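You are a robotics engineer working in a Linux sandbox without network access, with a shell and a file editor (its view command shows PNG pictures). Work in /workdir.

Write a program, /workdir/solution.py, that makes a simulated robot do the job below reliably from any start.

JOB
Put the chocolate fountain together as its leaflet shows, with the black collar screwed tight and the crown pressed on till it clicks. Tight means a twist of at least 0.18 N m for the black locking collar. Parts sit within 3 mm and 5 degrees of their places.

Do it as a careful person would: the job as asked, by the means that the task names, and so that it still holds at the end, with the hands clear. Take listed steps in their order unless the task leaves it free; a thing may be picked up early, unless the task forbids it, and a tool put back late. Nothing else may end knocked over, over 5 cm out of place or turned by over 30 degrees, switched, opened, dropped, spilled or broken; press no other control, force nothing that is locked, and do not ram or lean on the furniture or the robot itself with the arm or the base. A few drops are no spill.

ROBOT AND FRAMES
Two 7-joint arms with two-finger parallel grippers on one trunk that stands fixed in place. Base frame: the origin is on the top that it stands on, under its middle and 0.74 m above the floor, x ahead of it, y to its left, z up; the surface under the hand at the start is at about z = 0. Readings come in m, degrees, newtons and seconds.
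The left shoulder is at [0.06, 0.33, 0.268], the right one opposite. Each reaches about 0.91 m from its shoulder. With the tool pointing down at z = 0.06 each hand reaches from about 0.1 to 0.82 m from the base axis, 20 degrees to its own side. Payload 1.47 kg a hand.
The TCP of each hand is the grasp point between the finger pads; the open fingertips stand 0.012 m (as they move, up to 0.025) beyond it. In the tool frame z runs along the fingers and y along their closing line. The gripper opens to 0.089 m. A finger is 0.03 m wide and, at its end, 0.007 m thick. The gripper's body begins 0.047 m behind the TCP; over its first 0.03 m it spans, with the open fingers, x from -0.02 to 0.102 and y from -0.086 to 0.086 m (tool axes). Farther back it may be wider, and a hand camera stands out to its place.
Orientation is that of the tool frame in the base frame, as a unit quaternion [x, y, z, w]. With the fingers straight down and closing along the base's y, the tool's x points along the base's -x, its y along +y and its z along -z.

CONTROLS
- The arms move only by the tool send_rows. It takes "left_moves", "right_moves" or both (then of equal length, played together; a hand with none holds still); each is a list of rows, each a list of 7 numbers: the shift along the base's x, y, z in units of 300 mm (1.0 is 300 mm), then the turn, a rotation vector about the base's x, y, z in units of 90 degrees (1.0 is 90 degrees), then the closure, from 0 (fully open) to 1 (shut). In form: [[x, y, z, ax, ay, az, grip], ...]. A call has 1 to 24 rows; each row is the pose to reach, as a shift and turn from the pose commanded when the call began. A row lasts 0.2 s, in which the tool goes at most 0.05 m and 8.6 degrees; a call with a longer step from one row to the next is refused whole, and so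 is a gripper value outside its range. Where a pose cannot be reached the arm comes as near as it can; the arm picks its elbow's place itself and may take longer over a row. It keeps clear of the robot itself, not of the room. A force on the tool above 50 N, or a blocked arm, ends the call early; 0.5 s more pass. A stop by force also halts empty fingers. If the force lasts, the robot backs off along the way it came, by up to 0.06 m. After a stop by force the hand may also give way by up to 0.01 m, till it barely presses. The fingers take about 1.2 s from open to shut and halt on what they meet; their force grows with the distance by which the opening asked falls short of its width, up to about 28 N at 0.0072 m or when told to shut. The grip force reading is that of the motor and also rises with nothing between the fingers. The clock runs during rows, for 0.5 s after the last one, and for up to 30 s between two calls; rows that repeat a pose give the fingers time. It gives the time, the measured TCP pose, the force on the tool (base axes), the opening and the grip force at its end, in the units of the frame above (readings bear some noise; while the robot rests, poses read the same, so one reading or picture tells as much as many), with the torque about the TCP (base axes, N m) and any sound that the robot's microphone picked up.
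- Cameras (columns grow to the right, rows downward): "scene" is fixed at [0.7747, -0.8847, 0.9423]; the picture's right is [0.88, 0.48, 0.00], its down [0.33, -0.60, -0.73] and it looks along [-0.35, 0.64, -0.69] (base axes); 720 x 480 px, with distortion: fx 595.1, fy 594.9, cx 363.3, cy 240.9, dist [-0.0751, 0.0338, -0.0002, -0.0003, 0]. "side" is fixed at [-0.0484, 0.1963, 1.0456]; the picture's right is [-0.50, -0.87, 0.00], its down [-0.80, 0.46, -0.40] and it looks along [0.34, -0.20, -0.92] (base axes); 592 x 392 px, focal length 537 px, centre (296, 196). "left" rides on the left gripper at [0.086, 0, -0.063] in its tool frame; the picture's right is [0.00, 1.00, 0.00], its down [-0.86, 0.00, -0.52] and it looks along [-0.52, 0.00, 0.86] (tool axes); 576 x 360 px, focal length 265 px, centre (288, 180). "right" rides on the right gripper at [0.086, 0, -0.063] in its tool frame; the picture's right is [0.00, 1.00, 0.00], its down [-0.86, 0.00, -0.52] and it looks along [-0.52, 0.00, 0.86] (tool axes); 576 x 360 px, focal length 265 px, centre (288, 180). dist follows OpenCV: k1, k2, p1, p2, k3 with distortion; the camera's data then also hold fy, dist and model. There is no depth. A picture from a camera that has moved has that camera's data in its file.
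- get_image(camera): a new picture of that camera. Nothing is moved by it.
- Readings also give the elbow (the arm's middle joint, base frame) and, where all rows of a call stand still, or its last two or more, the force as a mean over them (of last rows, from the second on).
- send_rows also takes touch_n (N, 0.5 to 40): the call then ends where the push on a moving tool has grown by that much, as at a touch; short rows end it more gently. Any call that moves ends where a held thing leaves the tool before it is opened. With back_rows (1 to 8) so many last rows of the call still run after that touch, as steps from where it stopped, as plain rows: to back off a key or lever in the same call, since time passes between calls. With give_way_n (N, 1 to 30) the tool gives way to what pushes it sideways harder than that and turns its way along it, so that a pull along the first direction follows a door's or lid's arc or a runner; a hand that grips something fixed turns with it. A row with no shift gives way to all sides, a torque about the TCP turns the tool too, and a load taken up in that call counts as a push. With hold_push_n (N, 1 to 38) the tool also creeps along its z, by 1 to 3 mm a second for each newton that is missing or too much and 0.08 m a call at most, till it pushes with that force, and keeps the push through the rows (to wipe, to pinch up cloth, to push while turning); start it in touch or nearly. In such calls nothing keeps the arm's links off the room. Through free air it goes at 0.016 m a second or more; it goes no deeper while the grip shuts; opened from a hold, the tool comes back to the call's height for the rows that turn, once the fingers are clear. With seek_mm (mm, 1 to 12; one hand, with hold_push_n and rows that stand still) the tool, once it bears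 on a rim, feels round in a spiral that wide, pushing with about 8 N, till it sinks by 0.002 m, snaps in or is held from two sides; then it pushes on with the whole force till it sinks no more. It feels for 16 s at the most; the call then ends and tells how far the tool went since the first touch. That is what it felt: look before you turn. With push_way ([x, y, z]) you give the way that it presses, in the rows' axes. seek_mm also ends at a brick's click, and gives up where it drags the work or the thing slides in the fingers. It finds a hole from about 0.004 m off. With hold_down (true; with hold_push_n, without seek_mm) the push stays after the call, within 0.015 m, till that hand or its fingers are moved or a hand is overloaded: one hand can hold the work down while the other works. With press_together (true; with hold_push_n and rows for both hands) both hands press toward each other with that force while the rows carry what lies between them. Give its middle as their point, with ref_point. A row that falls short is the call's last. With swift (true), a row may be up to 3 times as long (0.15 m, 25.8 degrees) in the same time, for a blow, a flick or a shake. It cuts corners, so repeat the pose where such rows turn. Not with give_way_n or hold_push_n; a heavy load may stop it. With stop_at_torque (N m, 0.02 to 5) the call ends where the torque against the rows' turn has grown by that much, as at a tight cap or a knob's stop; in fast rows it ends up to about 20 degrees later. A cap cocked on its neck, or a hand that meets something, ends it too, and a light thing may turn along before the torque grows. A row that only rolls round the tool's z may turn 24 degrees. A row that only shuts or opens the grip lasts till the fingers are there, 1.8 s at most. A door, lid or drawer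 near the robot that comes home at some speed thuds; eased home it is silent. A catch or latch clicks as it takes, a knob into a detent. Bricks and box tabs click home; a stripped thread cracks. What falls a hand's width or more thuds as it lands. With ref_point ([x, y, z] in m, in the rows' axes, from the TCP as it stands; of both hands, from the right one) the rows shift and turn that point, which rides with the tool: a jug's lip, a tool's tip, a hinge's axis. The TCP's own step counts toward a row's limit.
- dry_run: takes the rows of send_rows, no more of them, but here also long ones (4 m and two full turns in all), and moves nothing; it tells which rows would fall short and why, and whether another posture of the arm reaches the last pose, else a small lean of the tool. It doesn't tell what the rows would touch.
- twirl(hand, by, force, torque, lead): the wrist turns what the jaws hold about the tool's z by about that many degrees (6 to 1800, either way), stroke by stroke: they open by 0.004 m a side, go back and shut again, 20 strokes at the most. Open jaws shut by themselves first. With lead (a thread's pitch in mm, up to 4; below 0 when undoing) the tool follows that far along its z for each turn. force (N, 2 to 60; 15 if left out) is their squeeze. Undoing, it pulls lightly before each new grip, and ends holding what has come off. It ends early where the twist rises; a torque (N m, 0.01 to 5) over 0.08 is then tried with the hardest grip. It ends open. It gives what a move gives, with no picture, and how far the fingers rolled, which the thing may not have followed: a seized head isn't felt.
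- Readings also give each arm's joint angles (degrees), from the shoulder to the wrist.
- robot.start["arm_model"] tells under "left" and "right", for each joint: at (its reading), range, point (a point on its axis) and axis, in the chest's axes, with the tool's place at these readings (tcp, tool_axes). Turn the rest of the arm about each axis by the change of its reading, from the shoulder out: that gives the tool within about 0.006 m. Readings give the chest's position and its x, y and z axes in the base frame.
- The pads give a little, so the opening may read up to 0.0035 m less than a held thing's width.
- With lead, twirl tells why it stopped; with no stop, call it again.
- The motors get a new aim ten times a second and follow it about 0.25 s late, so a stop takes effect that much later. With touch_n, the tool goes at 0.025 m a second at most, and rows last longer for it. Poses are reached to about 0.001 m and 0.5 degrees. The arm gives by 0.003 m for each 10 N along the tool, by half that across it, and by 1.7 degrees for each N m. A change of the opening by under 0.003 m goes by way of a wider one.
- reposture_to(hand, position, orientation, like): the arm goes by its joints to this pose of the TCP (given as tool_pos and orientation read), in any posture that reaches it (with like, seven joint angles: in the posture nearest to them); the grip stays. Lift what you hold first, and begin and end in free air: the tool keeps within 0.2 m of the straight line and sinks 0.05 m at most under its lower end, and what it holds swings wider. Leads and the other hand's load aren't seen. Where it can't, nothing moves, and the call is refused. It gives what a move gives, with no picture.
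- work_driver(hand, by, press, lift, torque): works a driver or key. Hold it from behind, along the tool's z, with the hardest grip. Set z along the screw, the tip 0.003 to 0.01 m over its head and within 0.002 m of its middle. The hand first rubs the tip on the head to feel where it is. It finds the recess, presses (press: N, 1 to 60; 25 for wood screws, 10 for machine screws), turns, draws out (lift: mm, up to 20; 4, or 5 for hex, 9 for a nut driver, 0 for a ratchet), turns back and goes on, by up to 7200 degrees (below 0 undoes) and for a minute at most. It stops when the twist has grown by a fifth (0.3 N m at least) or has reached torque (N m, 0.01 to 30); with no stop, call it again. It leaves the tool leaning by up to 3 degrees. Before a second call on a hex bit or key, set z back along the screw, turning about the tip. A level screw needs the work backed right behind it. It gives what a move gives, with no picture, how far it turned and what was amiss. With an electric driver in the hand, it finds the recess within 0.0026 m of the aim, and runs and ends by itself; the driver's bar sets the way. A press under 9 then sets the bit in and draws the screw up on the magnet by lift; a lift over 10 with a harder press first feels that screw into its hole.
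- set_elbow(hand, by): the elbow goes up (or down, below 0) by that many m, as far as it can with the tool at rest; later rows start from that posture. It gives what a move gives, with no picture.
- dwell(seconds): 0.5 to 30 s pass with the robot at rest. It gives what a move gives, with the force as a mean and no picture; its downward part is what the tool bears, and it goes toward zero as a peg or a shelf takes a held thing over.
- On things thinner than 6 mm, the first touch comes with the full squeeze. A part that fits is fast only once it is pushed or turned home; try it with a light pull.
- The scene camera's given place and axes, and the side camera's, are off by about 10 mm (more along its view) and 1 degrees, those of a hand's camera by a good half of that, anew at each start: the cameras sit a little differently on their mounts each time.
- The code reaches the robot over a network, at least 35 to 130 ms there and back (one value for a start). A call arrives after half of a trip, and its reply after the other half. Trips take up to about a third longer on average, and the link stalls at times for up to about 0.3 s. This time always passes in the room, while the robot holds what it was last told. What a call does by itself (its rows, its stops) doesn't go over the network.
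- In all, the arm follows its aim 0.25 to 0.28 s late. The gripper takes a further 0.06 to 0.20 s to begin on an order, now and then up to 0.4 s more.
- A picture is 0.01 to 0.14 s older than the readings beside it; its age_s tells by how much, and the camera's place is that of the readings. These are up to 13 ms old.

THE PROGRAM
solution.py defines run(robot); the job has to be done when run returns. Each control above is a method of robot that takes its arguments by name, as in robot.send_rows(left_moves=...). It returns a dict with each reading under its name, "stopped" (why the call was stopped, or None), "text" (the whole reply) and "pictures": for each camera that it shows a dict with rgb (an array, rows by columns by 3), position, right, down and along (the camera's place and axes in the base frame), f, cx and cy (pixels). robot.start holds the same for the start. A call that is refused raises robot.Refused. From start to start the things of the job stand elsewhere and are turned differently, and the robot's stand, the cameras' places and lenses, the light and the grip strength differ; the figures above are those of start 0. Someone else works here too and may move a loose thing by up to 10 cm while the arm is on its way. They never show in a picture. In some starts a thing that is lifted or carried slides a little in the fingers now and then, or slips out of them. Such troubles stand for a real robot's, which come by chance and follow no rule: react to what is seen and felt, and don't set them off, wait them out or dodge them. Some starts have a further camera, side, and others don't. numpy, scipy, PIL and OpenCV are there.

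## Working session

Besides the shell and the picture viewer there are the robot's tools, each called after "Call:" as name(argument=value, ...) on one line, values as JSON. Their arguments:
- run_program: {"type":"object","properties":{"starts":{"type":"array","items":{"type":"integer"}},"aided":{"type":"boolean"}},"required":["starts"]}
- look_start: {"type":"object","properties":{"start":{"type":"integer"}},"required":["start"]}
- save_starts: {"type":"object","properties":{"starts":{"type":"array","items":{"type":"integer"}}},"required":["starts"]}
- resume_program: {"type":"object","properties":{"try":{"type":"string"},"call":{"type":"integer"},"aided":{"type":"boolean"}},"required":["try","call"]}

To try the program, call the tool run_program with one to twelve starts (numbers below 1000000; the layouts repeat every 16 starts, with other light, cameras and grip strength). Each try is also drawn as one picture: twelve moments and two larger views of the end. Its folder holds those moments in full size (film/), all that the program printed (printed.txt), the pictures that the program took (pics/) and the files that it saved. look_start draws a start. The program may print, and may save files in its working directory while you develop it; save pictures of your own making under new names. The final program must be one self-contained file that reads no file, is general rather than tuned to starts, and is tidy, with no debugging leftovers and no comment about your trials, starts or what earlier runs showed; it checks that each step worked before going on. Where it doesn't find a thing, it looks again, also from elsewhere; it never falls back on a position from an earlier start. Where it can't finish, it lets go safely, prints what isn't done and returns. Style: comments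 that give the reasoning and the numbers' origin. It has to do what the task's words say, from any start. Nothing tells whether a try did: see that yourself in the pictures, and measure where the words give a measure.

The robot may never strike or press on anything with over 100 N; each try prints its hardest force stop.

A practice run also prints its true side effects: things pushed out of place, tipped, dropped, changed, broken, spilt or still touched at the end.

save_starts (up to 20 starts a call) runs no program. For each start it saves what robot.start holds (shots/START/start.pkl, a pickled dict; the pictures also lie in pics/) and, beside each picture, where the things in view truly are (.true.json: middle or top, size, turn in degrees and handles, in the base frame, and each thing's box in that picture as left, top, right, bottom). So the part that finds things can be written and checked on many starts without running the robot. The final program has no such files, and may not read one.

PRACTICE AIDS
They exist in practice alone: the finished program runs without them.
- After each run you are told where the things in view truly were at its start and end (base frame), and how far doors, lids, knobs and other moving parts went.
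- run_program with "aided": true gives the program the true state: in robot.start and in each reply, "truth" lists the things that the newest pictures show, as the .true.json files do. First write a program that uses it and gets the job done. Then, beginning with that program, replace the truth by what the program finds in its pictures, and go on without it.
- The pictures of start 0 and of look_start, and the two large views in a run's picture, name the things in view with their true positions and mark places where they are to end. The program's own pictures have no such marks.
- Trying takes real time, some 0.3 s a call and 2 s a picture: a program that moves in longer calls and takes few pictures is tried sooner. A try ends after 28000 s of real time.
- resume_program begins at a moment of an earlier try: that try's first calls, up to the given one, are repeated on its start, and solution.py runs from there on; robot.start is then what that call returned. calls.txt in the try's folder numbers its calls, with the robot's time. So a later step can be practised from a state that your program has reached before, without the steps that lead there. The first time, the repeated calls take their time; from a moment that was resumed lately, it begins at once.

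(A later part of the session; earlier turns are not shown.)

View /workdir/runs/042_start127/film.png

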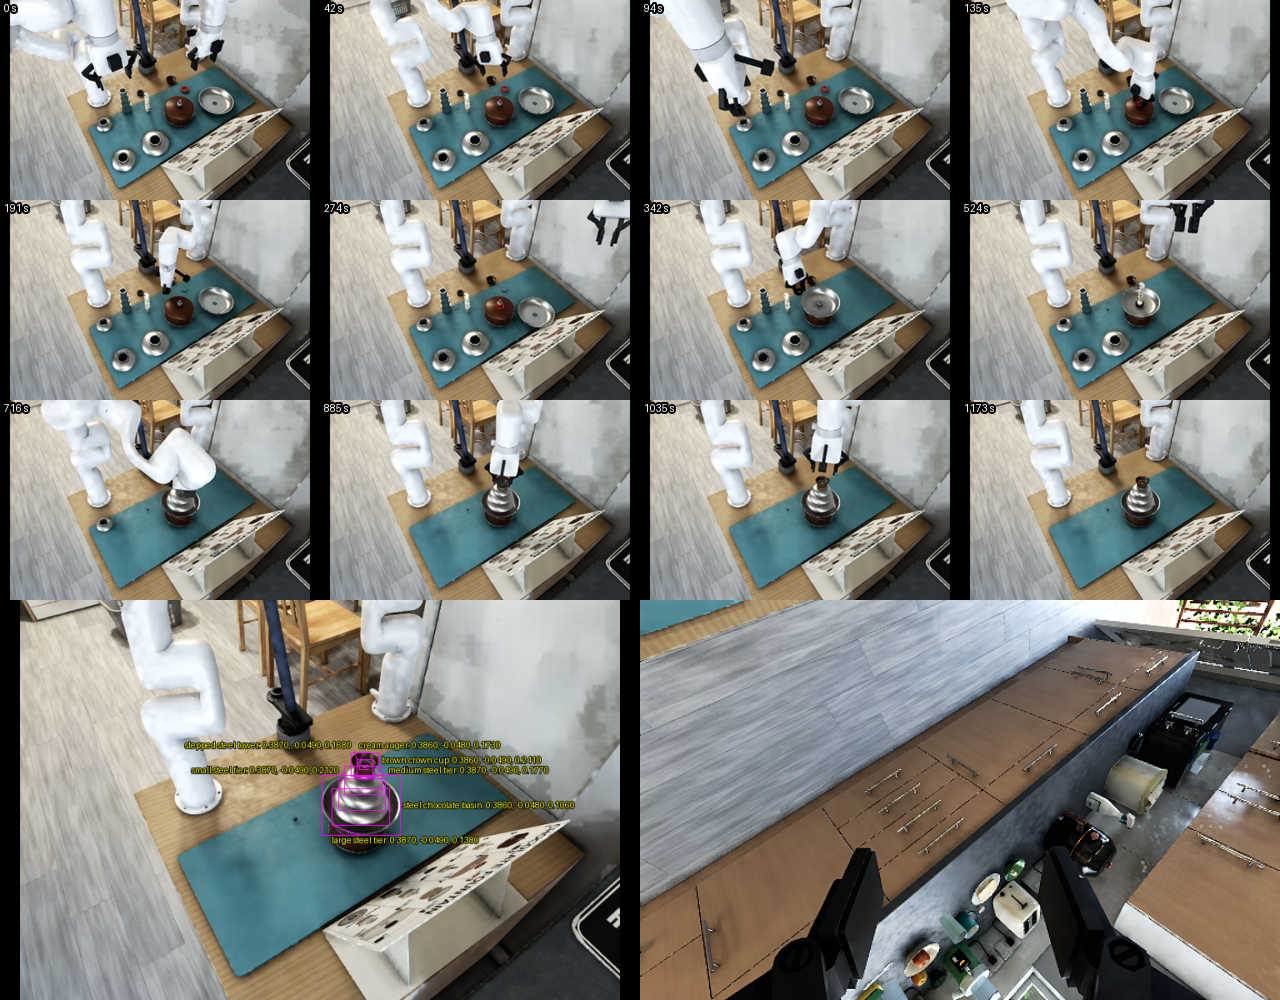

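View /workdir/runs/042_start129/film.png

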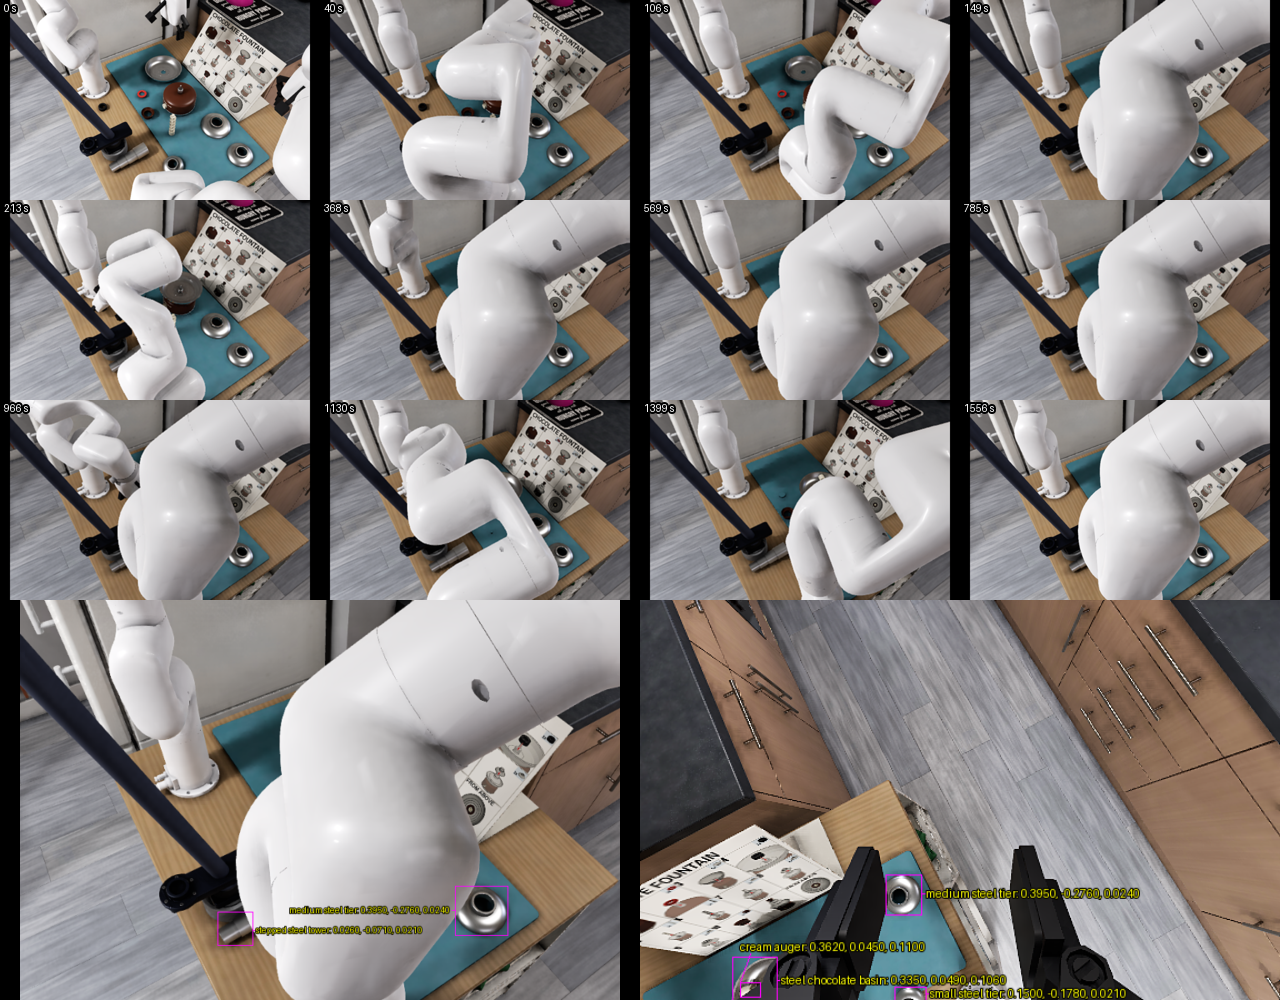

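View /workdir/runs/042_start137/film.png

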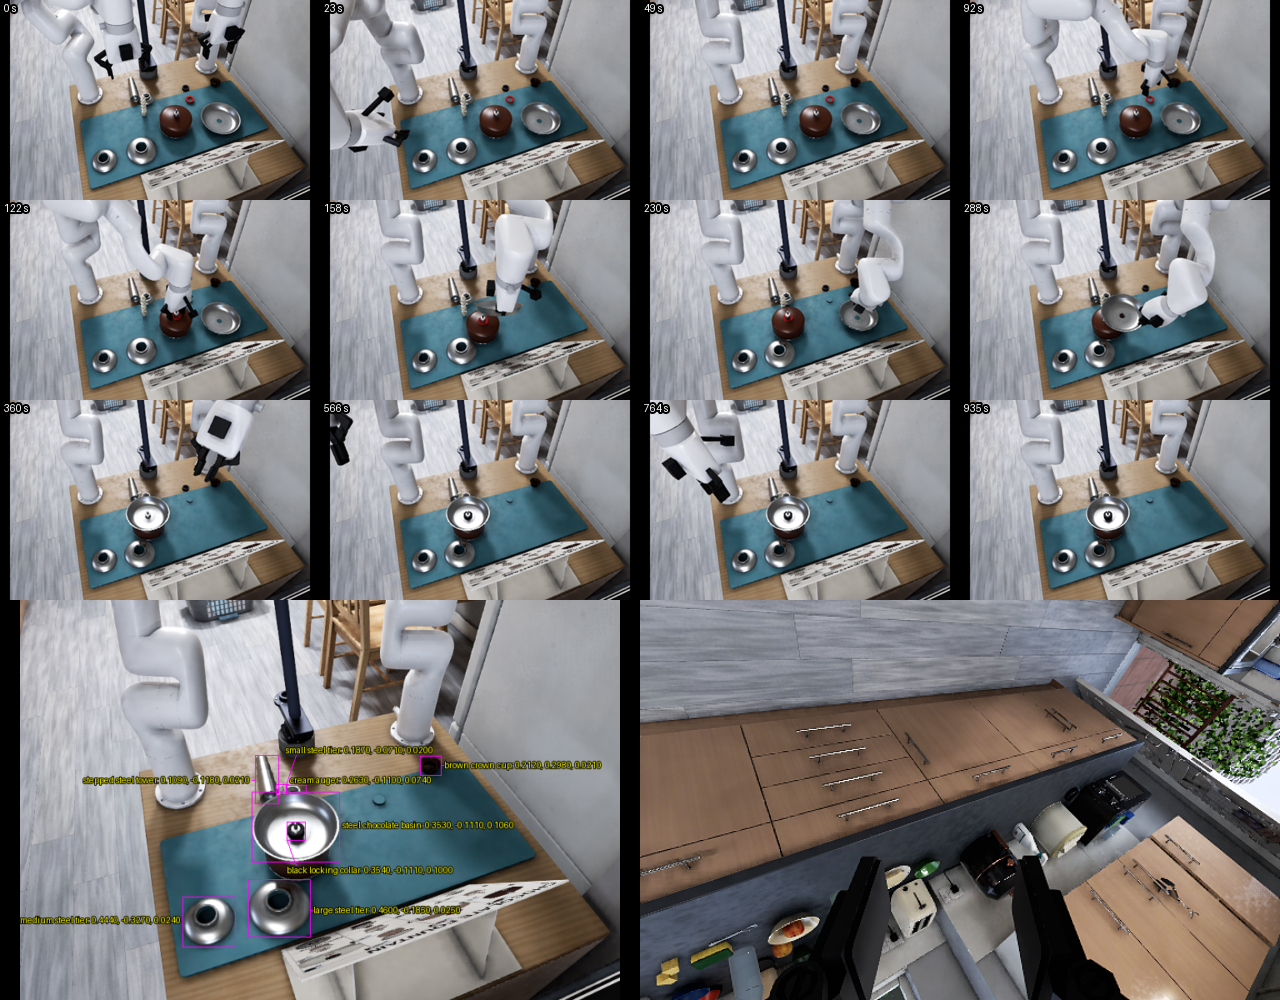

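```bash
cd /workdir && cat src/a_head.py src/h_job.py
```

```text
"""Assemble the chocolate fountain as its leaflet shows.

Order: sealing ring, basin, locking collar (screwed tight), auger, tower, large, medium and small
tier, crown (pressed till it clicks). All of them are round and go down one axis with about 0.6 mm
of play, so each is handled alike: find it by its outline, grip it, measure it in the fingers,
lower it by feel, and look that it sits. Lengths are in m and angles in degrees unless noted.
"""
import collections
import contextlib
import functools
import itertools
import time

import cv2
import numpy as np
from scipy import ndimage
from scipy.spatial import distance_matrix
from scipy.spatial.transform import Rotation

UP = np.array([0.0, 0.0, 1.0])
HANDS = ("right", "left")
OTHER = {"right": "left", "left": "right"}


class Trouble(Exception):
    """A step did not go as planned."""


class Blocked(Trouble):
    """A move was not made: no free way was found, or the robot refused it."""


# ---------------------------------------------------------------------------------- geometry

def unit(v):
    return np.asarray(v, float) / np.linalg.norm(v, axis=-1, keepdims=True)


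def turn(vector):
    """Rotation matrix of a rotation vector given in radians."""
    return Rotation.from_rotvec(vector).as_matrix()


def twist_between(one, other):
    """The rotation vector, in radians, that turns one set of axes into the other."""
    return Rotation.from_matrix(other @ one.T).as_rotvec()


def rot_z(angle):
    c, s = np.cos(np.radians(angle)), np.sin(np.radians(angle))
    o = np.zeros_like(c)
    return np.stack([c, -s, o, s, c, o, o, o, o + 1], -1).reshape(np.shape(angle) + (3, 3))


def rot_y(angle):
    c, s = np.cos(np.radians(angle)), np.sin(np.radians(angle))
    o = np.zeros_like(c)
    return np.stack([c, o, s, o, o + 1, o, -s, o, c], -1).reshape(np.shape(angle) + (3, 3))


def angle_between(a, b):
    return np.degrees(np.arctan2(np.linalg.norm(np.cross(a, b)), np.dot(a, b)))


def swing(a, b):
    """The smallest rotation that takes direction a to direction b."""
    normal = np.cross(a, b)
    if np.linalg.norm(normal) < 1e-9:
        normal = np.cross(a, [0.6, 0.8, 0.0])
    return turn(unit(normal) * np.radians(angle_between(a, b)))


class Pose:
    """A place p and axes R (as columns). A part's pose has p at its foot and z along its axis."""

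    def __init__(self, p=(0, 0, 0), R=np.eye(3)):
        self.p, self.R = np.array(p, float), np.array(R, float)

    def __mul__(self, other):
        return Pose(self.p + self.R @ other.p, self.R @ other.R)

    def inverse(self):
        return Pose(-self.p @ self.R, self.R.T)

    def to_world(self, points):
        return np.asarray(points) @ self.R.T + self.p

    def to_local(self, points):
        return (np.asarray(points) - self.p) @ self.R

    def moved(self, shift):
        return Pose(self.p + shift, self.R)

    def turned(self, rotation, about):
        return Pose(about + rotation @ (self.p - about), rotation @ self.R)

    @property
    def axis(self):
        return self.R[:, 2]


def around(part, tool):
    """A tool pose given in a round part's frame, turned about its axis in steps of 15 degrees."""
    return [part * Pose(R=rot_z(float(way))) * tool for way in range(0, 360, 15)]


def tool_axes(heading, lean=0.0):
    """Fingers down with the camera looking toward heading; lean swings the fingers that way too."""
    return rot_z(heading) @ rot_y(180.0 - lean)



# ---------------------------------------------------------------------------------------- grips

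# The tool's pose in the part's frame, the width between the pads, their opening beforehand, the hand as balls.
Grip = collections.namedtuple("Grip", "cost pose width opening load")


def make_grips(cost, pose, width):
    """A grip with 8 mm of room at each finger, and a dearer one with 4 mm for parts that lie close together."""
    return [Grip(cost + extra, pose, width, opening, np.vstack([hand_balls(opening), hand_balls(width)]))
            for extra, opening in ((0, width + 0.016), (80, width + 0.008))]


def band_grips(radius, low, leans, cost=0.0, short=0.0):
    """Grips on a band of this radius (mm), with the pads' lowest corner at height low (mm).

    Leans are from the part's axis, with the camera uppermost, or lowermost if below 0; the first is liked best.
    For a part that stands close before something, the pads may stop short by so many mm.
    """
    grips = []
    for lean in leans:
        # The corner lies so far from the axis that the pad meets the band within 2 mm above it.
        slope, side = np.tan(np.radians(np.clip(abs(lean), 1, 89))), -1 if lean < 0 else 1
        aside = side * (np.clip(2 / slope - 2 * slope, -min(13, radius - 4), 15) + short)
        axes, corner = tool_axes(0.0, -float(lean)), np.array([-0.015 * side, 0, fingertip(radius / 500)])
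        pose = Pose(np.array([aside, 0, low]) / 1000 - axes @ corner, axes)
        grips += make_grips(cost + abs(lean - leans[0]), pose, radius / 500)
    return grips


def cross_grips(radius, height, leans, cost):
    """Grips for a part that lies in a tight spot: across its axis at this height, with the camera on either side."""
    pads = UP * (fingertip(radius / 500) - 0.011)
    attitudes = [tool_axes(0.0, -float(lean)) @ rot_z(flip) for lean in leans for flip in (0.0, 180.0)]
    return [grip for axes in attitudes
            for grip in make_grips(cost, Pose(UP * height / 1000 - axes @ pads, axes), radius / 500)]


def rim_grips():
    """The basin is too wide for the fingers, so they pinch 22 mm of its wall, which slants by 31.5 degrees."""
    axes = rot_y(31.5) @ rot_z(90.0) @ rot_y(180.0)
    pose = Pose(np.array([0.085, 0, 0.0318]) + axes[:, 2] * (0.022 - fingertip(0.007)), axes)
    return [grip for way in (0.0, 180.0) for grip in make_grips(0, pose * Pose(R=rot_z(way)), 0.007)[:1]]


GRIPS = {
    "ring": band_grips(20.9, 1.5, (0, 15, 30, -20)) + band_grips(20.9, 1.5, (50,), 200),
    "basin": rim_grips(),
    "collar": band_grips(17.6, 3, (0, 15, 30, 45, -15, -30)) + band_grips(17.6, 1.5, (45, 55, -30), 200, short=7),
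    "auger": band_grips(12, 88, (0, 30)) + band_grips(12, 70, (60, 90), 80) + cross_grips(12, 20, (90, 115, 140), 200),
    "tower": (band_grips(18.2, 86, (75, 60, 90)) + band_grips(20.8, 48, (75, 90), 15)
              + band_grips(15.6, 121, (0, 25, 50), 15) + cross_grips(23.5, 24, (90, 115, 140), 60)
              + cross_grips(23.5, 10, (90, 115, 140, 155), 300)),
    # Tiers are held by their necks. The lower a tier's seat, the more the hand must lean to pass the tower.
    "large tier": band_grips(25.3, 20.5, (55, 65, 45)),
    "medium tier": band_grips(22.7, 19.5, (35, 20, 50)),
    "small tier": band_grips(20.2, 17.5, (0, 20, 35, 50, -20)),
    "crown": (band_grips(26.9, 6, (0, 20, 40, -15, -30)) + band_grips(26.9, 6, (45, 55, -30), 200, short=8)
              + cross_grips(26.9, 22, (60, 85, 110), 200) + cross_grips(20.3, -6.5, (135,), 300)),
}

# -------------------------------------------------------------------------------------- the job

# In the leaflet's order: how high each part's foot sits over the base's foot, as felt on lowering it.
SEATS = {"ring": 0.075, "basin": 0.081, "collar": 0.084, "auger": 0.100, "tower": 0.084,
         "large tier": 0.1135, "medium tier": 0.153, "small tier": 0.189, "crown": 0.222}
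# How high its foot is when it meets the rim over which it must slide with the least play.
RIMS = {"ring": 0.098, "basin": 0.098, "collar": 0.098, "auger": 0.119, "tower": 0.099,
        "large tier": 0.153, "medium tier": 0.189, "small tier": 0.219, "crown": 0.234}
# The collar first rests on its thread, 3 turns of 2 mm up; the crown on its catch.
LOOSE = {"collar": 0.006, "crown": 0.002}
PITCH = 0.002
LIFT = 0.035  # frees a part of its pedestal or peg, and of low neighbours
HEADROOM = 0.03  # over the fountain's top: a part that slides in the fingers may hang 2 cm lower
TIGHT = 0.25  # N m: the 0.18 that is asked for, and a margin for the readings' scatter
FIRM = 0.3  # N m: what is aimed at; at about 0.4 the pads slip or the base turns along

# A place to put a part, how far over it the part arrives, and how far to the side of it it rises to that height.
Goal = collections.namedtuple("Goal", "pose rise aside")
Pick = collections.namedtuple("Pick", "arm plan option grip")


class Job:
    def __init__(self, robot):
        # Until the board is found, it is taken to lie where it brings the leaflet and the fridge nearest.
        self.link, self.room = Link(robot), Room((0.325, -0.05))
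        self.arms = {hand: Arm(self.link, hand, self.room) for hand in HANDS}
        for hand, arm in self.arms.items():
            arm.other = self.arms[OTHER[hand]]
        self.scout = Scout(self.arms, self.room)
        self.stubs, self.grip, self.clicked = [], None, False
        self.failed = []  # (arm, tool pose) of picks that went wrong

    # ---------------------------------------------------------------------------------- places

    def seat(self, name):
        return Pose([*self.room.parts["base"].p[:2], BOARD_TOP + SEATS[name]])

    def seat_goal(self, name):
        """The part rises 25 mm outside the basin, and arrives high enough to clear the top even if it has slid."""
        pose = self.seat(name).moved(UP * LOOSE.get(name, 0))
        top = max(self.room.parts[other].p[2] + SHAPES[other].height for other in self.room.mounted)
        return Goal(pose, top + HEADROOM - pose.p[2], SHAPES["basin"].radius + SHAPES[name].radius + 0.025)

    def is_placed(self, name):
        """Whether the part was last seen at its seat, or as high over it as it rests before it is fastened."""
        pose, middle = self.room.parts[name], SHAPES[name].middle
        off = pose.to_world(middle) - self.seat(name).to_world(middle)
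        return (np.hypot(*off[:2]) < 0.0028 and -0.0028 < off[2] < 0.0028 + LOOSE.get(name, 0)
                and angle_between(pose.axis, UP) < 4.5)

    def spare_goals(self, name):
        """Free places on the board to set a part down, the roomiest first.

        Long parts are laid flat; a crown that is upside down can be turned back by way of its side.
        """
        attitudes = [Pose()] * (name not in ("tower", "auger")) + lying(name)[::3] * (name in LYING)
        spots = ColourMap.area(self.room.board - BOARD_HALF, self.room.board + BOARD_HALF)[::8, ::8].reshape(-1, 3)
        found = []
        for attitude, spot in itertools.product(attitudes, spots):
            pose = attitude.moved(spot + UP * BOARD_TOP)
            points = pose.to_world(BULKS[name].cover[:, :3])
            if (self.room.floor(points) > 0).all():
                room = min(np.min(self.room.distances(points, [name])[1:]),
                           np.linalg.norm(points[:, None, :2] - self.stubs, axis=-1).min() - 0.025)
                found.append((min(room, 0.05) - 0.05 * np.linalg.norm(spot[:2] - self.room.board), room, pose))
        return [Goal(pose, 0.03, 0.0) for _, room, pose in sorted(found, key=lambda item: -item[0]) if room > 0.015]

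    # -------------------------------------------------------------------------------- planning

    def landings(self, arm, name, grip, goal):
        """The ways to hold the part over the goal: options, and free (costs, option numbers, postures); or None."""
        options = [Option(0, [tool.moved(UP * rise) for rise in np.linspace(0, goal.rise, 6)], grip.load)
                   for tool in around(goal.pose, grip.pose)]
        batches = list(arm.free_postures(options, [name], lambda q, _: 0))
        return (options, *(np.concatenate(column)[::5] for column in zip(*batches))) if batches else None

    def failures(self, arm, tool):
        """How often a pick much like this one has gone wrong: within 2 cm and some 20 degrees."""
        return sum(arm is other and np.linalg.norm(tool.p - tried.p) < 0.02 and np.linalg.norm(tool.R - tried.R) < 0.5
                   for other, tried in self.failed)

    def picks(self, arm, name, goal):
        """Yields the ways for this arm to pick the part up so that it can take it to the goal, best first."""
        pose, options, owners, landings = self.room.parts[name], [], [], {}
        back = 0.06 if pose.p[2] < 0.15 else 0.1  # high on the fountain the fingers must also pass the tower
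        for k, grip in enumerate(GRIPS[name]):
            own = [Option(grip.cost + 150 * self.failures(arm, tool),
                          [tool.moved(-tool.axis * back * share) for share in (0, 0.5, 1)], grip.load)
                   for tool in around(pose, grip.pose)]
            own = [option for option in own if arm.hand_room(option, [name]) > 0]
            if own:
                if grip.pose not in landings:
                    landings[grip.pose] = self.landings(arm, name, grip, goal)
                if landings[grip.pose]:
                    options, owners = options + own, owners + [k] * len(own)

        def effort(q, which):
            total, owner = 0.25 * joint_distance(q, arm.q), np.array(owners)[which]
            for k in set(owner):
                _, costs, _, ends = landings[GRIPS[name][k].pose]
                total[owner == k] += (costs + 0.7 * joint_distance(q[owner == k, None], ends)).min(1)
            return total

        for plan in itertools.islice(arm.plans(options, [name], effort), 12):
            option = options[plan.option]
            if arm.straight_way(plan.posture, [option.tools[0].moved(UP * LIFT)]) is not None:
                yield Pick(arm, plan, option, GRIPS[name][owners[plan.option]])

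    def best_pick(self, name, goal):
        """The cheaper of the two arms' best picks, or None."""
        found = [pick for arm in self.arms.values() for pick in itertools.islice(self.picks(arm, name, goal), 1)]
        return min(found, key=lambda pick: pick.plan.cost, default=None)

    def choose(self, name):
        """A goal and a pick for the part: straight to its seat, else to a place from where that can be done."""
        for arm in self.arms.values():
            arm.park()
        goal, pose = self.seat_goal(name), self.room.parts[name]
        direct = self.best_pick(name, goal)
        # An easy pick costs up to 250. A dearer one is cramped or has failed, so two easier ones are the safer way.
        limit = direct.plan.cost - 60 if direct else np.inf
        for spare in self.spare_goals(name)[:18] if limit > 250 else ():
            pick = self.best_pick(name, spare)
            if pick and pick.plan.cost < limit:
                self.room.parts[name] = spare.pose
                onward = self.best_pick(name, goal)
                self.room.parts[name] = pose
                if onward and onward.plan.cost < limit:
                    return spare, pick
        if not direct:
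            self.scout.forget(name)
            raise Trouble("neither arm can take the %s from where it lies" % name)
        return goal, direct

    # -------------------------------------------------------------------------------- handling
< truncated lines 308-315 >
...s_placed(name) and self.scout.shows(name, view) or self.scout.confirm(name, view)):
            self.scout.forget(name)
            raise Trouble("the %s is not where it was" % name)
        pose = self.room.parts[name]
        shift = pose.to_world(middle) - planned.to_world(middle)
        tilt = swing(planned.axis, pose.axis)
        tools = [tool.turned(tilt, planned.to_world(middle)).moved(shift) for tool in option.tools]
        as_planned = is_near(name, planned, pose) or (
            angle_between(planned.axis, pose.axis) < 15 and arm.straight_way(arm.q, tools[::-1]) is not None)
        if not as_planned or arm.hand_room(option._replace(tools=tools), [name]) < -0.001:
            raise Trouble("the %s lies otherwise than it seemed" % name)
        arm.go(tools[1])
        arm.move(tools[0], step=0.005, touch_n=5)
        if np.linalg.norm(arm.tool.p - tools[0].p) > 0.004:
            raise Trouble("the fingers met something at the %s" % name)

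    def grasp(self, arm, name):
        """Shut the fingers, and tell by their gap that they hold the part; the pads give by up to 3.5 mm."""
        arm.set_gap(0)
        if not -0.0045 < arm.gap - self.grip.width < 0.002:
            self.scout.forget(name)
            raise Trouble("the fingers closed to %.0f mm on the %s" % (1000 * arm.gap, name))

    def pick(self, arm, name, plan, option, grip):
        self.grip = grip
        self.reach_round(arm, name, plan, option, grip)
        self.grasp(arm, name)
        if name in LOOSE:  # if it is fast on the fountain after all, a rise of 2 mm pulls with some 6 N
            arm.shift([UP * 0.002] * 4)
            if arm.reading("mean force")[2] < -3.5:
                self.room.parts[name] = self.seat(name)
                raise Trouble("the %s is fast already" % name)
        arm.held, arm.in_hand = name, grip.pose.inverse()
        self.scout.forget(name)

    def lift(self, arm):
        """Raise the held part till it is clear of its surroundings, or as far as the arm can."""
        # Beside an arm's foot the way up must slant: the zone that the robot keeps hands out of widens upward.
        hand, foot = hand_balls(arm.gap), SHOULDER * MIRROR["left" if arm.tool.p[1] > 0 else "right"]
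        room = (capsule_distance(arm.tool.to_world(hand[:, :3]) + UP * LIFT, KEEP_OUT) - hand[:, 3]).min()
        if room < 0:
            arm.go(arm.tool.moved(UP * LIFT + unit((arm.tool.p - foot) * [1, 1, 0]) * (0.006 - room)))
        tools = [arm.tool.moved(UP * height) for height in (LIFT, 0.07, 0.11, 0.16)]
        tools = [tool for tool in tools if arm.straight_way(arm.q, [tool]) is not None] or tools[:1]
        arm.go(max(tools, key=lambda tool: min(arm.load_clearance(tool.p, tool.R, arm.load()).min(), 0.012)))

    def carry(self, arm, goal):
        """Take the held part to over the goal. It stays low till it is beside it, so that a slip does little harm."""
        landings = self.landings(arm, arm.held, self.grip._replace(pose=arm.in_hand.inverse()), goal)
        toward = ((arm.tool * arm.in_hand).to_world(SHAPES[arm.held].middle) - goal.pose.p) * [1, 1, 0]
        aside = toward * min(1, goal.aside / (np.linalg.norm(toward) + 1e-9))
        fall = UP * (goal.pose.p[2] + goal.rise - BOARD_TOP - 0.045)
        plans, ways = [], []
        if landings:
            options, costs, numbers, ends = landings
            costs = costs + 0.7 * joint_distance(ends, arm.q)
            for k in np.argsort(costs)[:8]:
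                over = options[numbers[k]].tools[-1]
                rising = arm.straight_way(ends[k], [over])
                if rising is not None:
                    out = [over.moved(aside - fall * share) for share in (0, 0.5, 1) if np.linalg.norm(aside) > 0.09]
                    out, entry = arm.free_part(rising[-1], out)
                    cost = costs[k] + 0.3 * joint_distance(entry, arm.q) - 15 * len(out)
                    plans.append(Plan(cost, len(ways), ends[k], entry))
                    ways.append(out[:1] * (len(out) > 1) + [over] * bool(out))
        for tool in ways[arm.enter(sorted(plans, key=lambda plan: plan.cost)).option]:
            arm.go(tool)

    def align(self, arm, doubt):
        """Measure the held part over the fountain and line it up there; returns its height over its seat."""
        for _ in range(3):
            # The tower's mouth nearly touches the camera of the hand that holds it, and hides the rest.
            self.scout.measure_held(arm, from_beside=doubt or arm.held == "tower")
            goal, part = self.seat_goal(arm.held), arm.tool * arm.in_hand
            if angle_between(part.axis, UP) < 6 and np.linalg.norm((part.p - goal.pose.p)[:2]) < 0.02:
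                upright = Pose(goal.pose.p + UP * (goal.rise - HEADROOM + 0.01), swing(part.axis, UP) @ part.R)
                arm.go(upright * arm.in_hand.inverse())
                return (arm.tool * arm.in_hand).p[2] - goal.pose.p[2]
            self.carry(arm, goal)
            doubt = True
        raise Trouble("the %s does not stay put in the fingers" % arm.held)

    @staticmethod
    def feel_in(arm, weight, probes):
        """Press on a part that is caught, and step toward the side that bears; returns whether it came free."""
        rows = [-UP * 0.0015] + [-UP * 0.0025] * 4  # some 4 N
        for _ in range(probes):
            arm.shift(rows)
            # About a point 3 cm up its axis, a rim's push from below and a wall's from the side turn it alike.
            force, torque = arm.wrench((arm.tool * arm.in_hand).to_world(UP * 0.03))
            if force[2] + weight < 1.5 and np.hypot(*force[:2]) < 2:
                return True
            step = 0.001 * unit(np.cross(UP, torque))
            rows = [UP * 0.0045] + [step + UP * rise for rise in (0.0045, 0.0025, 0.001, 0, 0, 0, 0)]
        return False

    def insert(self, arm, name):
        """Lower the held part over its rim and onto its seat, by feel."""
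        goal = self.seat_goal(name)
        rim = BOARD_TOP + RIMS[name] - goal.pose.p[2]
        # A part that goes no farther when it is this near to its seat is down, and has slid in the fingers.
        near = min(0.008, 0.45 * rim)
        for attempt in range(4):
            short = self.align(arm, doubt=attempt > 0)
            arm.shift([STILL] * 3)
            weight, bottom = -arm.reading("mean force")[2], arm.tool.p[2] - short
            for _ in range(4):
                touched = arm.sink(short + 0.01, [short - rim, short, short + 0.004])
                short = arm.tool.p[2] - bottom
                if short < 0.003 or not self.feel_in(arm, weight, 3 if short < near else 8):
                    break
                short = arm.tool.p[2] - bottom
            if touched and short < near:
                return
            arm.go(Pose([*arm.tool.p[:2], bottom + goal.rise], arm.tool.R))
        raise Trouble("the %s does not go down" % name)

    def press(self, arm):
        """Press the held crown down, 3 N harder each time, till it clicks; the arm stops itself at 50 N."""
        for _ in range(14):
            self.clicked = self.clicked or any(sound in self.link.sounds for sound in ("snap", "click"))
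            if self.clicked or arm.reading("wrist_force")[2] > 35:
                return
            arm.shift([-UP * 0.001] * 3)

    def let_go(self, arm):
        arm.held = None
        arm.set_gap(self.grip.opening)
        arm.back_off()

    def check_seated(self, arm, name, loose=0.0):
        """Let go of a part on the fountain. Touch has told how deep it sits; pictures tell that it stays there."""
        self.room.parts[name] = self.seat(name).moved(UP * loose)
        self.let_go(arm)
        if not any(self.scout.shows(name, view) for view in self.scout.views_of(name, self.scout.picture(arm))):
            self.scout.forget(name)
            raise Trouble("the %s is not seen in its place" % name)

    def transfer(self, name):
        goal, (arm, plan, option, grip) = self.choose(name)
        self.failed.append((arm, option.tools[0]))
        self.pick(arm, name, plan, option, grip)
        self.lift(arm)
        self.failed.pop()
        self.carry(arm, goal)
        if goal.aside:
            self.link.sounds = ""
            self.insert(arm, name)
            if name == "crown":
                self.press(arm)
            self.check_seated(arm, name, 0 if self.clicked else LOOSE.get(name, 0))
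        else:
            self.lay_down(arm)

    def reach_seated(self, name, grip):
        """Bring the open fingers of either arm round a part on the fountain, from above; returns that arm."""
        for arm in self.arms.values():
            arm.park()
        options = [Option(0, [tool, tool.moved(UP * 0.03), tool.moved(UP * 0.06)], grip.load)
                   for tool in around(self.room.parts[name], grip.pose)]
        # The last joint does the screwing, so it should stand in the middle of its range.
        found = [(arm, plan) for arm in self.arms.values() for plan in itertools.islice(
            arm.plans(options, [name], lambda q, _: 0.3 * joint_distance(q, arm.q) + np.abs(q[:, 6])), 1)]
        if not found:
            raise Trouble("neither arm reaches the %s" % name)
        (arm, plan), self.grip = min(found, key=lambda item: item[1].cost), grip
        self.reach_round(arm, name, plan, options[plan.option], grip)
        return arm

    @staticmethod
    def twist(arm):
        """Turn the gripped collar on by up to 14 degrees, and return the twist that it withstands.

        Single readings jump by 0.1 N m, which may also stop a twirl early; so the third highest counts.
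        """
        twists = [0.0] * 3
        while len(twists) < 10 and sorted(twists)[-3] < FIRM:
            arm.rows([(STILL, arm.tool.axis * np.radians(2))] * 2)
            twists.append(-arm.reading("wrist_torque") @ arm.tool.axis)
        return sorted(twists)[-3]

    def tighten(self):
        """Screw the collar down, and feel that it is tight."""
        grip, twist = band_grips(17.6, 4, (0,))[0], 0.0
        arm, seat = self.reach_seated("collar", grip), self.seat("collar")
        lowest, middle = (seat * grip.pose).p[2], self.room.parts["collar"].to_world(SHAPES["collar"].middle)
        for _ in range(5):
            arm.go(Pose([*middle[:2], max(arm.tool.p[2], lowest + PITCH)], swing(arm.tool.axis, -UP) @ arm.tool.R))
            if self.link.call("twirl", hand=arm.hand, by=720, force=15, torque=TIGHT, lead=1000 * PITCH)["stopped"]:
                self.grasp(arm, "collar")
                twist = self.twist(arm)
                if twist > TIGHT:
                    break
                arm.set_gap(grip.opening)
        self.check_seated(arm, "collar")
        if twist <= TIGHT:
            raise Trouble("the collar is not tight")

    def press_home(self):
        """Press on a crown that rests loosely on the tower."""
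        arm = self.reach_seated("crown", GRIPS["crown"][0])
        self.grasp(arm, "crown")
        self.link.sounds = ""
        self.press(arm)
        self.check_seated(arm, "crown")
        if not self.clicked:
            raise Trouble("the crown has not clicked")

    # --------------------------------------------------------------------------------- mishaps

    def set_down(self, arm):
        """Put the held part on a free place; if it sits too askew for that, the hand takes its usual pose."""
        goals = self.spare_goals(arm.held)[:12]
        for in_hand, goal in itertools.product((arm.in_hand, self.grip.pose.inverse()), goals):
            arm.in_hand = in_hand
            with contextlib.suppress(Blocked):
                self.carry(arm, goal)
                break
        self.lay_down(arm)

    def lay_down(self, arm):
        """Lower the held part straight down till it touches, and let go."""
        name, part = arm.held, arm.tool * arm.in_hand
        height = part.to_world(BULKS[name].cover[:, :3])[:, 2].min() - BOARD_TOP
        arm.sink(height + 0.02, [height, height + 0.004, height + 0.008])
        self.room.parts[name] = arm.tool * arm.in_hand
        self.let_go(arm)
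        self.scout.inspect(name, self.scout.picture(arm))

    def recover(self):
        """After a mishap: set down what is still held, and get the open hands clear."""
        for arm in self.arms.values():
            if arm.held:
                with contextlib.suppress(Trouble):  # emptied fingers take a moment to shut
                    arm.shift([STILL] * 3)
                if arm.gap > self.grip.width - 0.006:
                    self.set_down(arm)
                else:
                    self.scout.forget(arm.held, (arm.tool * arm.in_hand).p)
                    arm.held = None
            if arm.closure == 1:
                arm.set_gap(self.grip.opening)
            if arm.load_clearance(arm.tool.p, arm.tool.R, arm.load()).min() < 0.015:
                arm.back_off()

    # ------------------------------------------------------------------------------ the whole

    def mount(self, name):
        """Bring one part to its seat and fasten it, starting afresh after each mishap."""
        for attempt in range(10):
            try:
                if attempt:
                    self.recover()
                if name not in self.room.parts:
                    self.scout.find(name, self.seat(name))
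                if not self.is_placed(name):
                    self.transfer(name)
                if name in self.room.parts and self.is_placed(name):
                    if name == "collar":
                        self.tighten()
                    if name == "crown" and not self.clicked:
                        self.press_home()
                    self.room.parts[name] = self.seat(name)
                    self.room.mounted.append(name)
                    return
            except Trouble as trouble:
                print("While fitting the %s: %s." % (name, trouble))
        raise Trouble("the %s could not be fitted" % name)

    def assemble(self):
        self.scout.survey()
        # The ring's pedestal and the auger's peg stay on the board.
        self.stubs = np.array([pose.p[:2] for name, pose in self.room.parts.items()
                               if name in ("base", "ring", "auger")])
        for name in SEATS:
            self.mount(name)

    def withdraw(self):
        """Leave nothing in the hands, and take them away."""
        with contextlib.suppress(Trouble):
            self.recover()
        for arm in self.arms.values():
            with contextlib.suppress(Trouble):
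                if arm.held:
                    self.lay_down(arm)
                arm.park()


def run(robot):
    job = Job(robot)
    try:
        job.assemble()
    except Trouble as trouble:
        print("Not done, as %s: %s." % (trouble, ", ".join(name for name in SEATS if name not in job.room.mounted)))
    else:
        print("The fountain is put together: the collar is tight and the crown has clicked.")
    job.withdraw()
```

```bash
cd /workdir && ls runs/042_start127 runs/042_start127/pics | head -30; head -c 1500 runs/042_start127/calls.txt; echo; cat runs/042_start127/printed.txt | head
```

```text
runs/042_start127:
calls.txt
film
film.png
pics
printed.txt
solution.py

runs/042_start127/pics:
000_left.json
000_left.png
000_right.json
000_right.png
000_scene.json
000_scene.png
000_side.json
000_side.png
007_left.json
007_left.png
011_left.json
011_left.png
013_left.json
013_left.png
020_right.json
020_right.png
023_right.json
023_right.png
026_right.json
026_right.png
029_right.json
1 1.9 s reposture_to
2 3.7 s reposture_to
3 6.0 s reposture_to
4 7.4 s reposture_to
5 9.6 s reposture_to
6 10.0 s get_image
7 13.2 s reposture_to
8 14.7 s reposture_to
9 15.1 s get_image
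10 17.6 s reposture_to
11 18.0 s get_image
12 23.6 s reposture_to
13 25.2 s reposture_to
14 27.3 s reposture_to
15 29.2 s reposture_to
16 29.7 s get_image
17 32.2 s reposture_to
18 33.5 s reposture_to
19 33.9 s get_image
20 36.5 s reposture_to
21 37.0 s get_image
22 42.2 s reposture_to
23 42.6 s get_image
24 44.9 s reposture_to
25 46.5 s reposture_to
26 48.1 s reposture_to
27 48.6 s get_image
28 50.3 s reposture_to
29 51.6 s reposture_to
30 52.1 s get_image
31 55.2 s reposture_to
32 57.9 s reposture_to
33 58.4 s get_image
34 61.1 s reposture_to
35 62.6 s reposture_to
36 63.0 s get_image
37 64.9 s reposture_to
38 66.5 s reposture_to
39 68.1 s reposture_to
40 68.5 s get_image
41 88.7 s reposture_to
42 90.9 s reposture_to
43 93.8 s reposture_to
44 95.5 s reposture_to
45 96.0 s get_image
46 98.7 s reposture_to
47 100.9 s reposture_to
48 106.4 s reposture_to
49 108.7 s reposture_to
50 111.1 s send_rows
51 111.5 s get_image
52 113.1 s send_rows
53 115.3 s send_rows
54 117.0 s send_rows
55 118.2 s send_rows
56 120.4 s reposture_to
57 122.2 s send_rows
58 124.3 s send_rows
59 124.7 s get_image
60 125.9 s send_rows
61 127.1 s send_rows
62 130.7 s send_rows
63 132.3 s send_rows
64 134.6 s send_rows
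65 136.8 s send_rows
66 137.8 s send_rows
67 139.5 s send_rows
68 140.6 s send_rows
69 142.2 s send_rows

While fitting the ring: the right arm finds no free way.
While fitting the basin: the part slipped out of the fingers.
While fitting the large tier: the part slipped out of the fingers.
While fitting the crown: the crown has not clicked.
While fitting the crown: the crown has not clicked.
While fitting the crown: the crown has not clicked.
While fitting the crown: the crown has not clicked.
While fitting the crown: the crown has not clicked.
While fitting the crown: the crown has not clicked.
While fitting the crown: the crown has not clicked.
```

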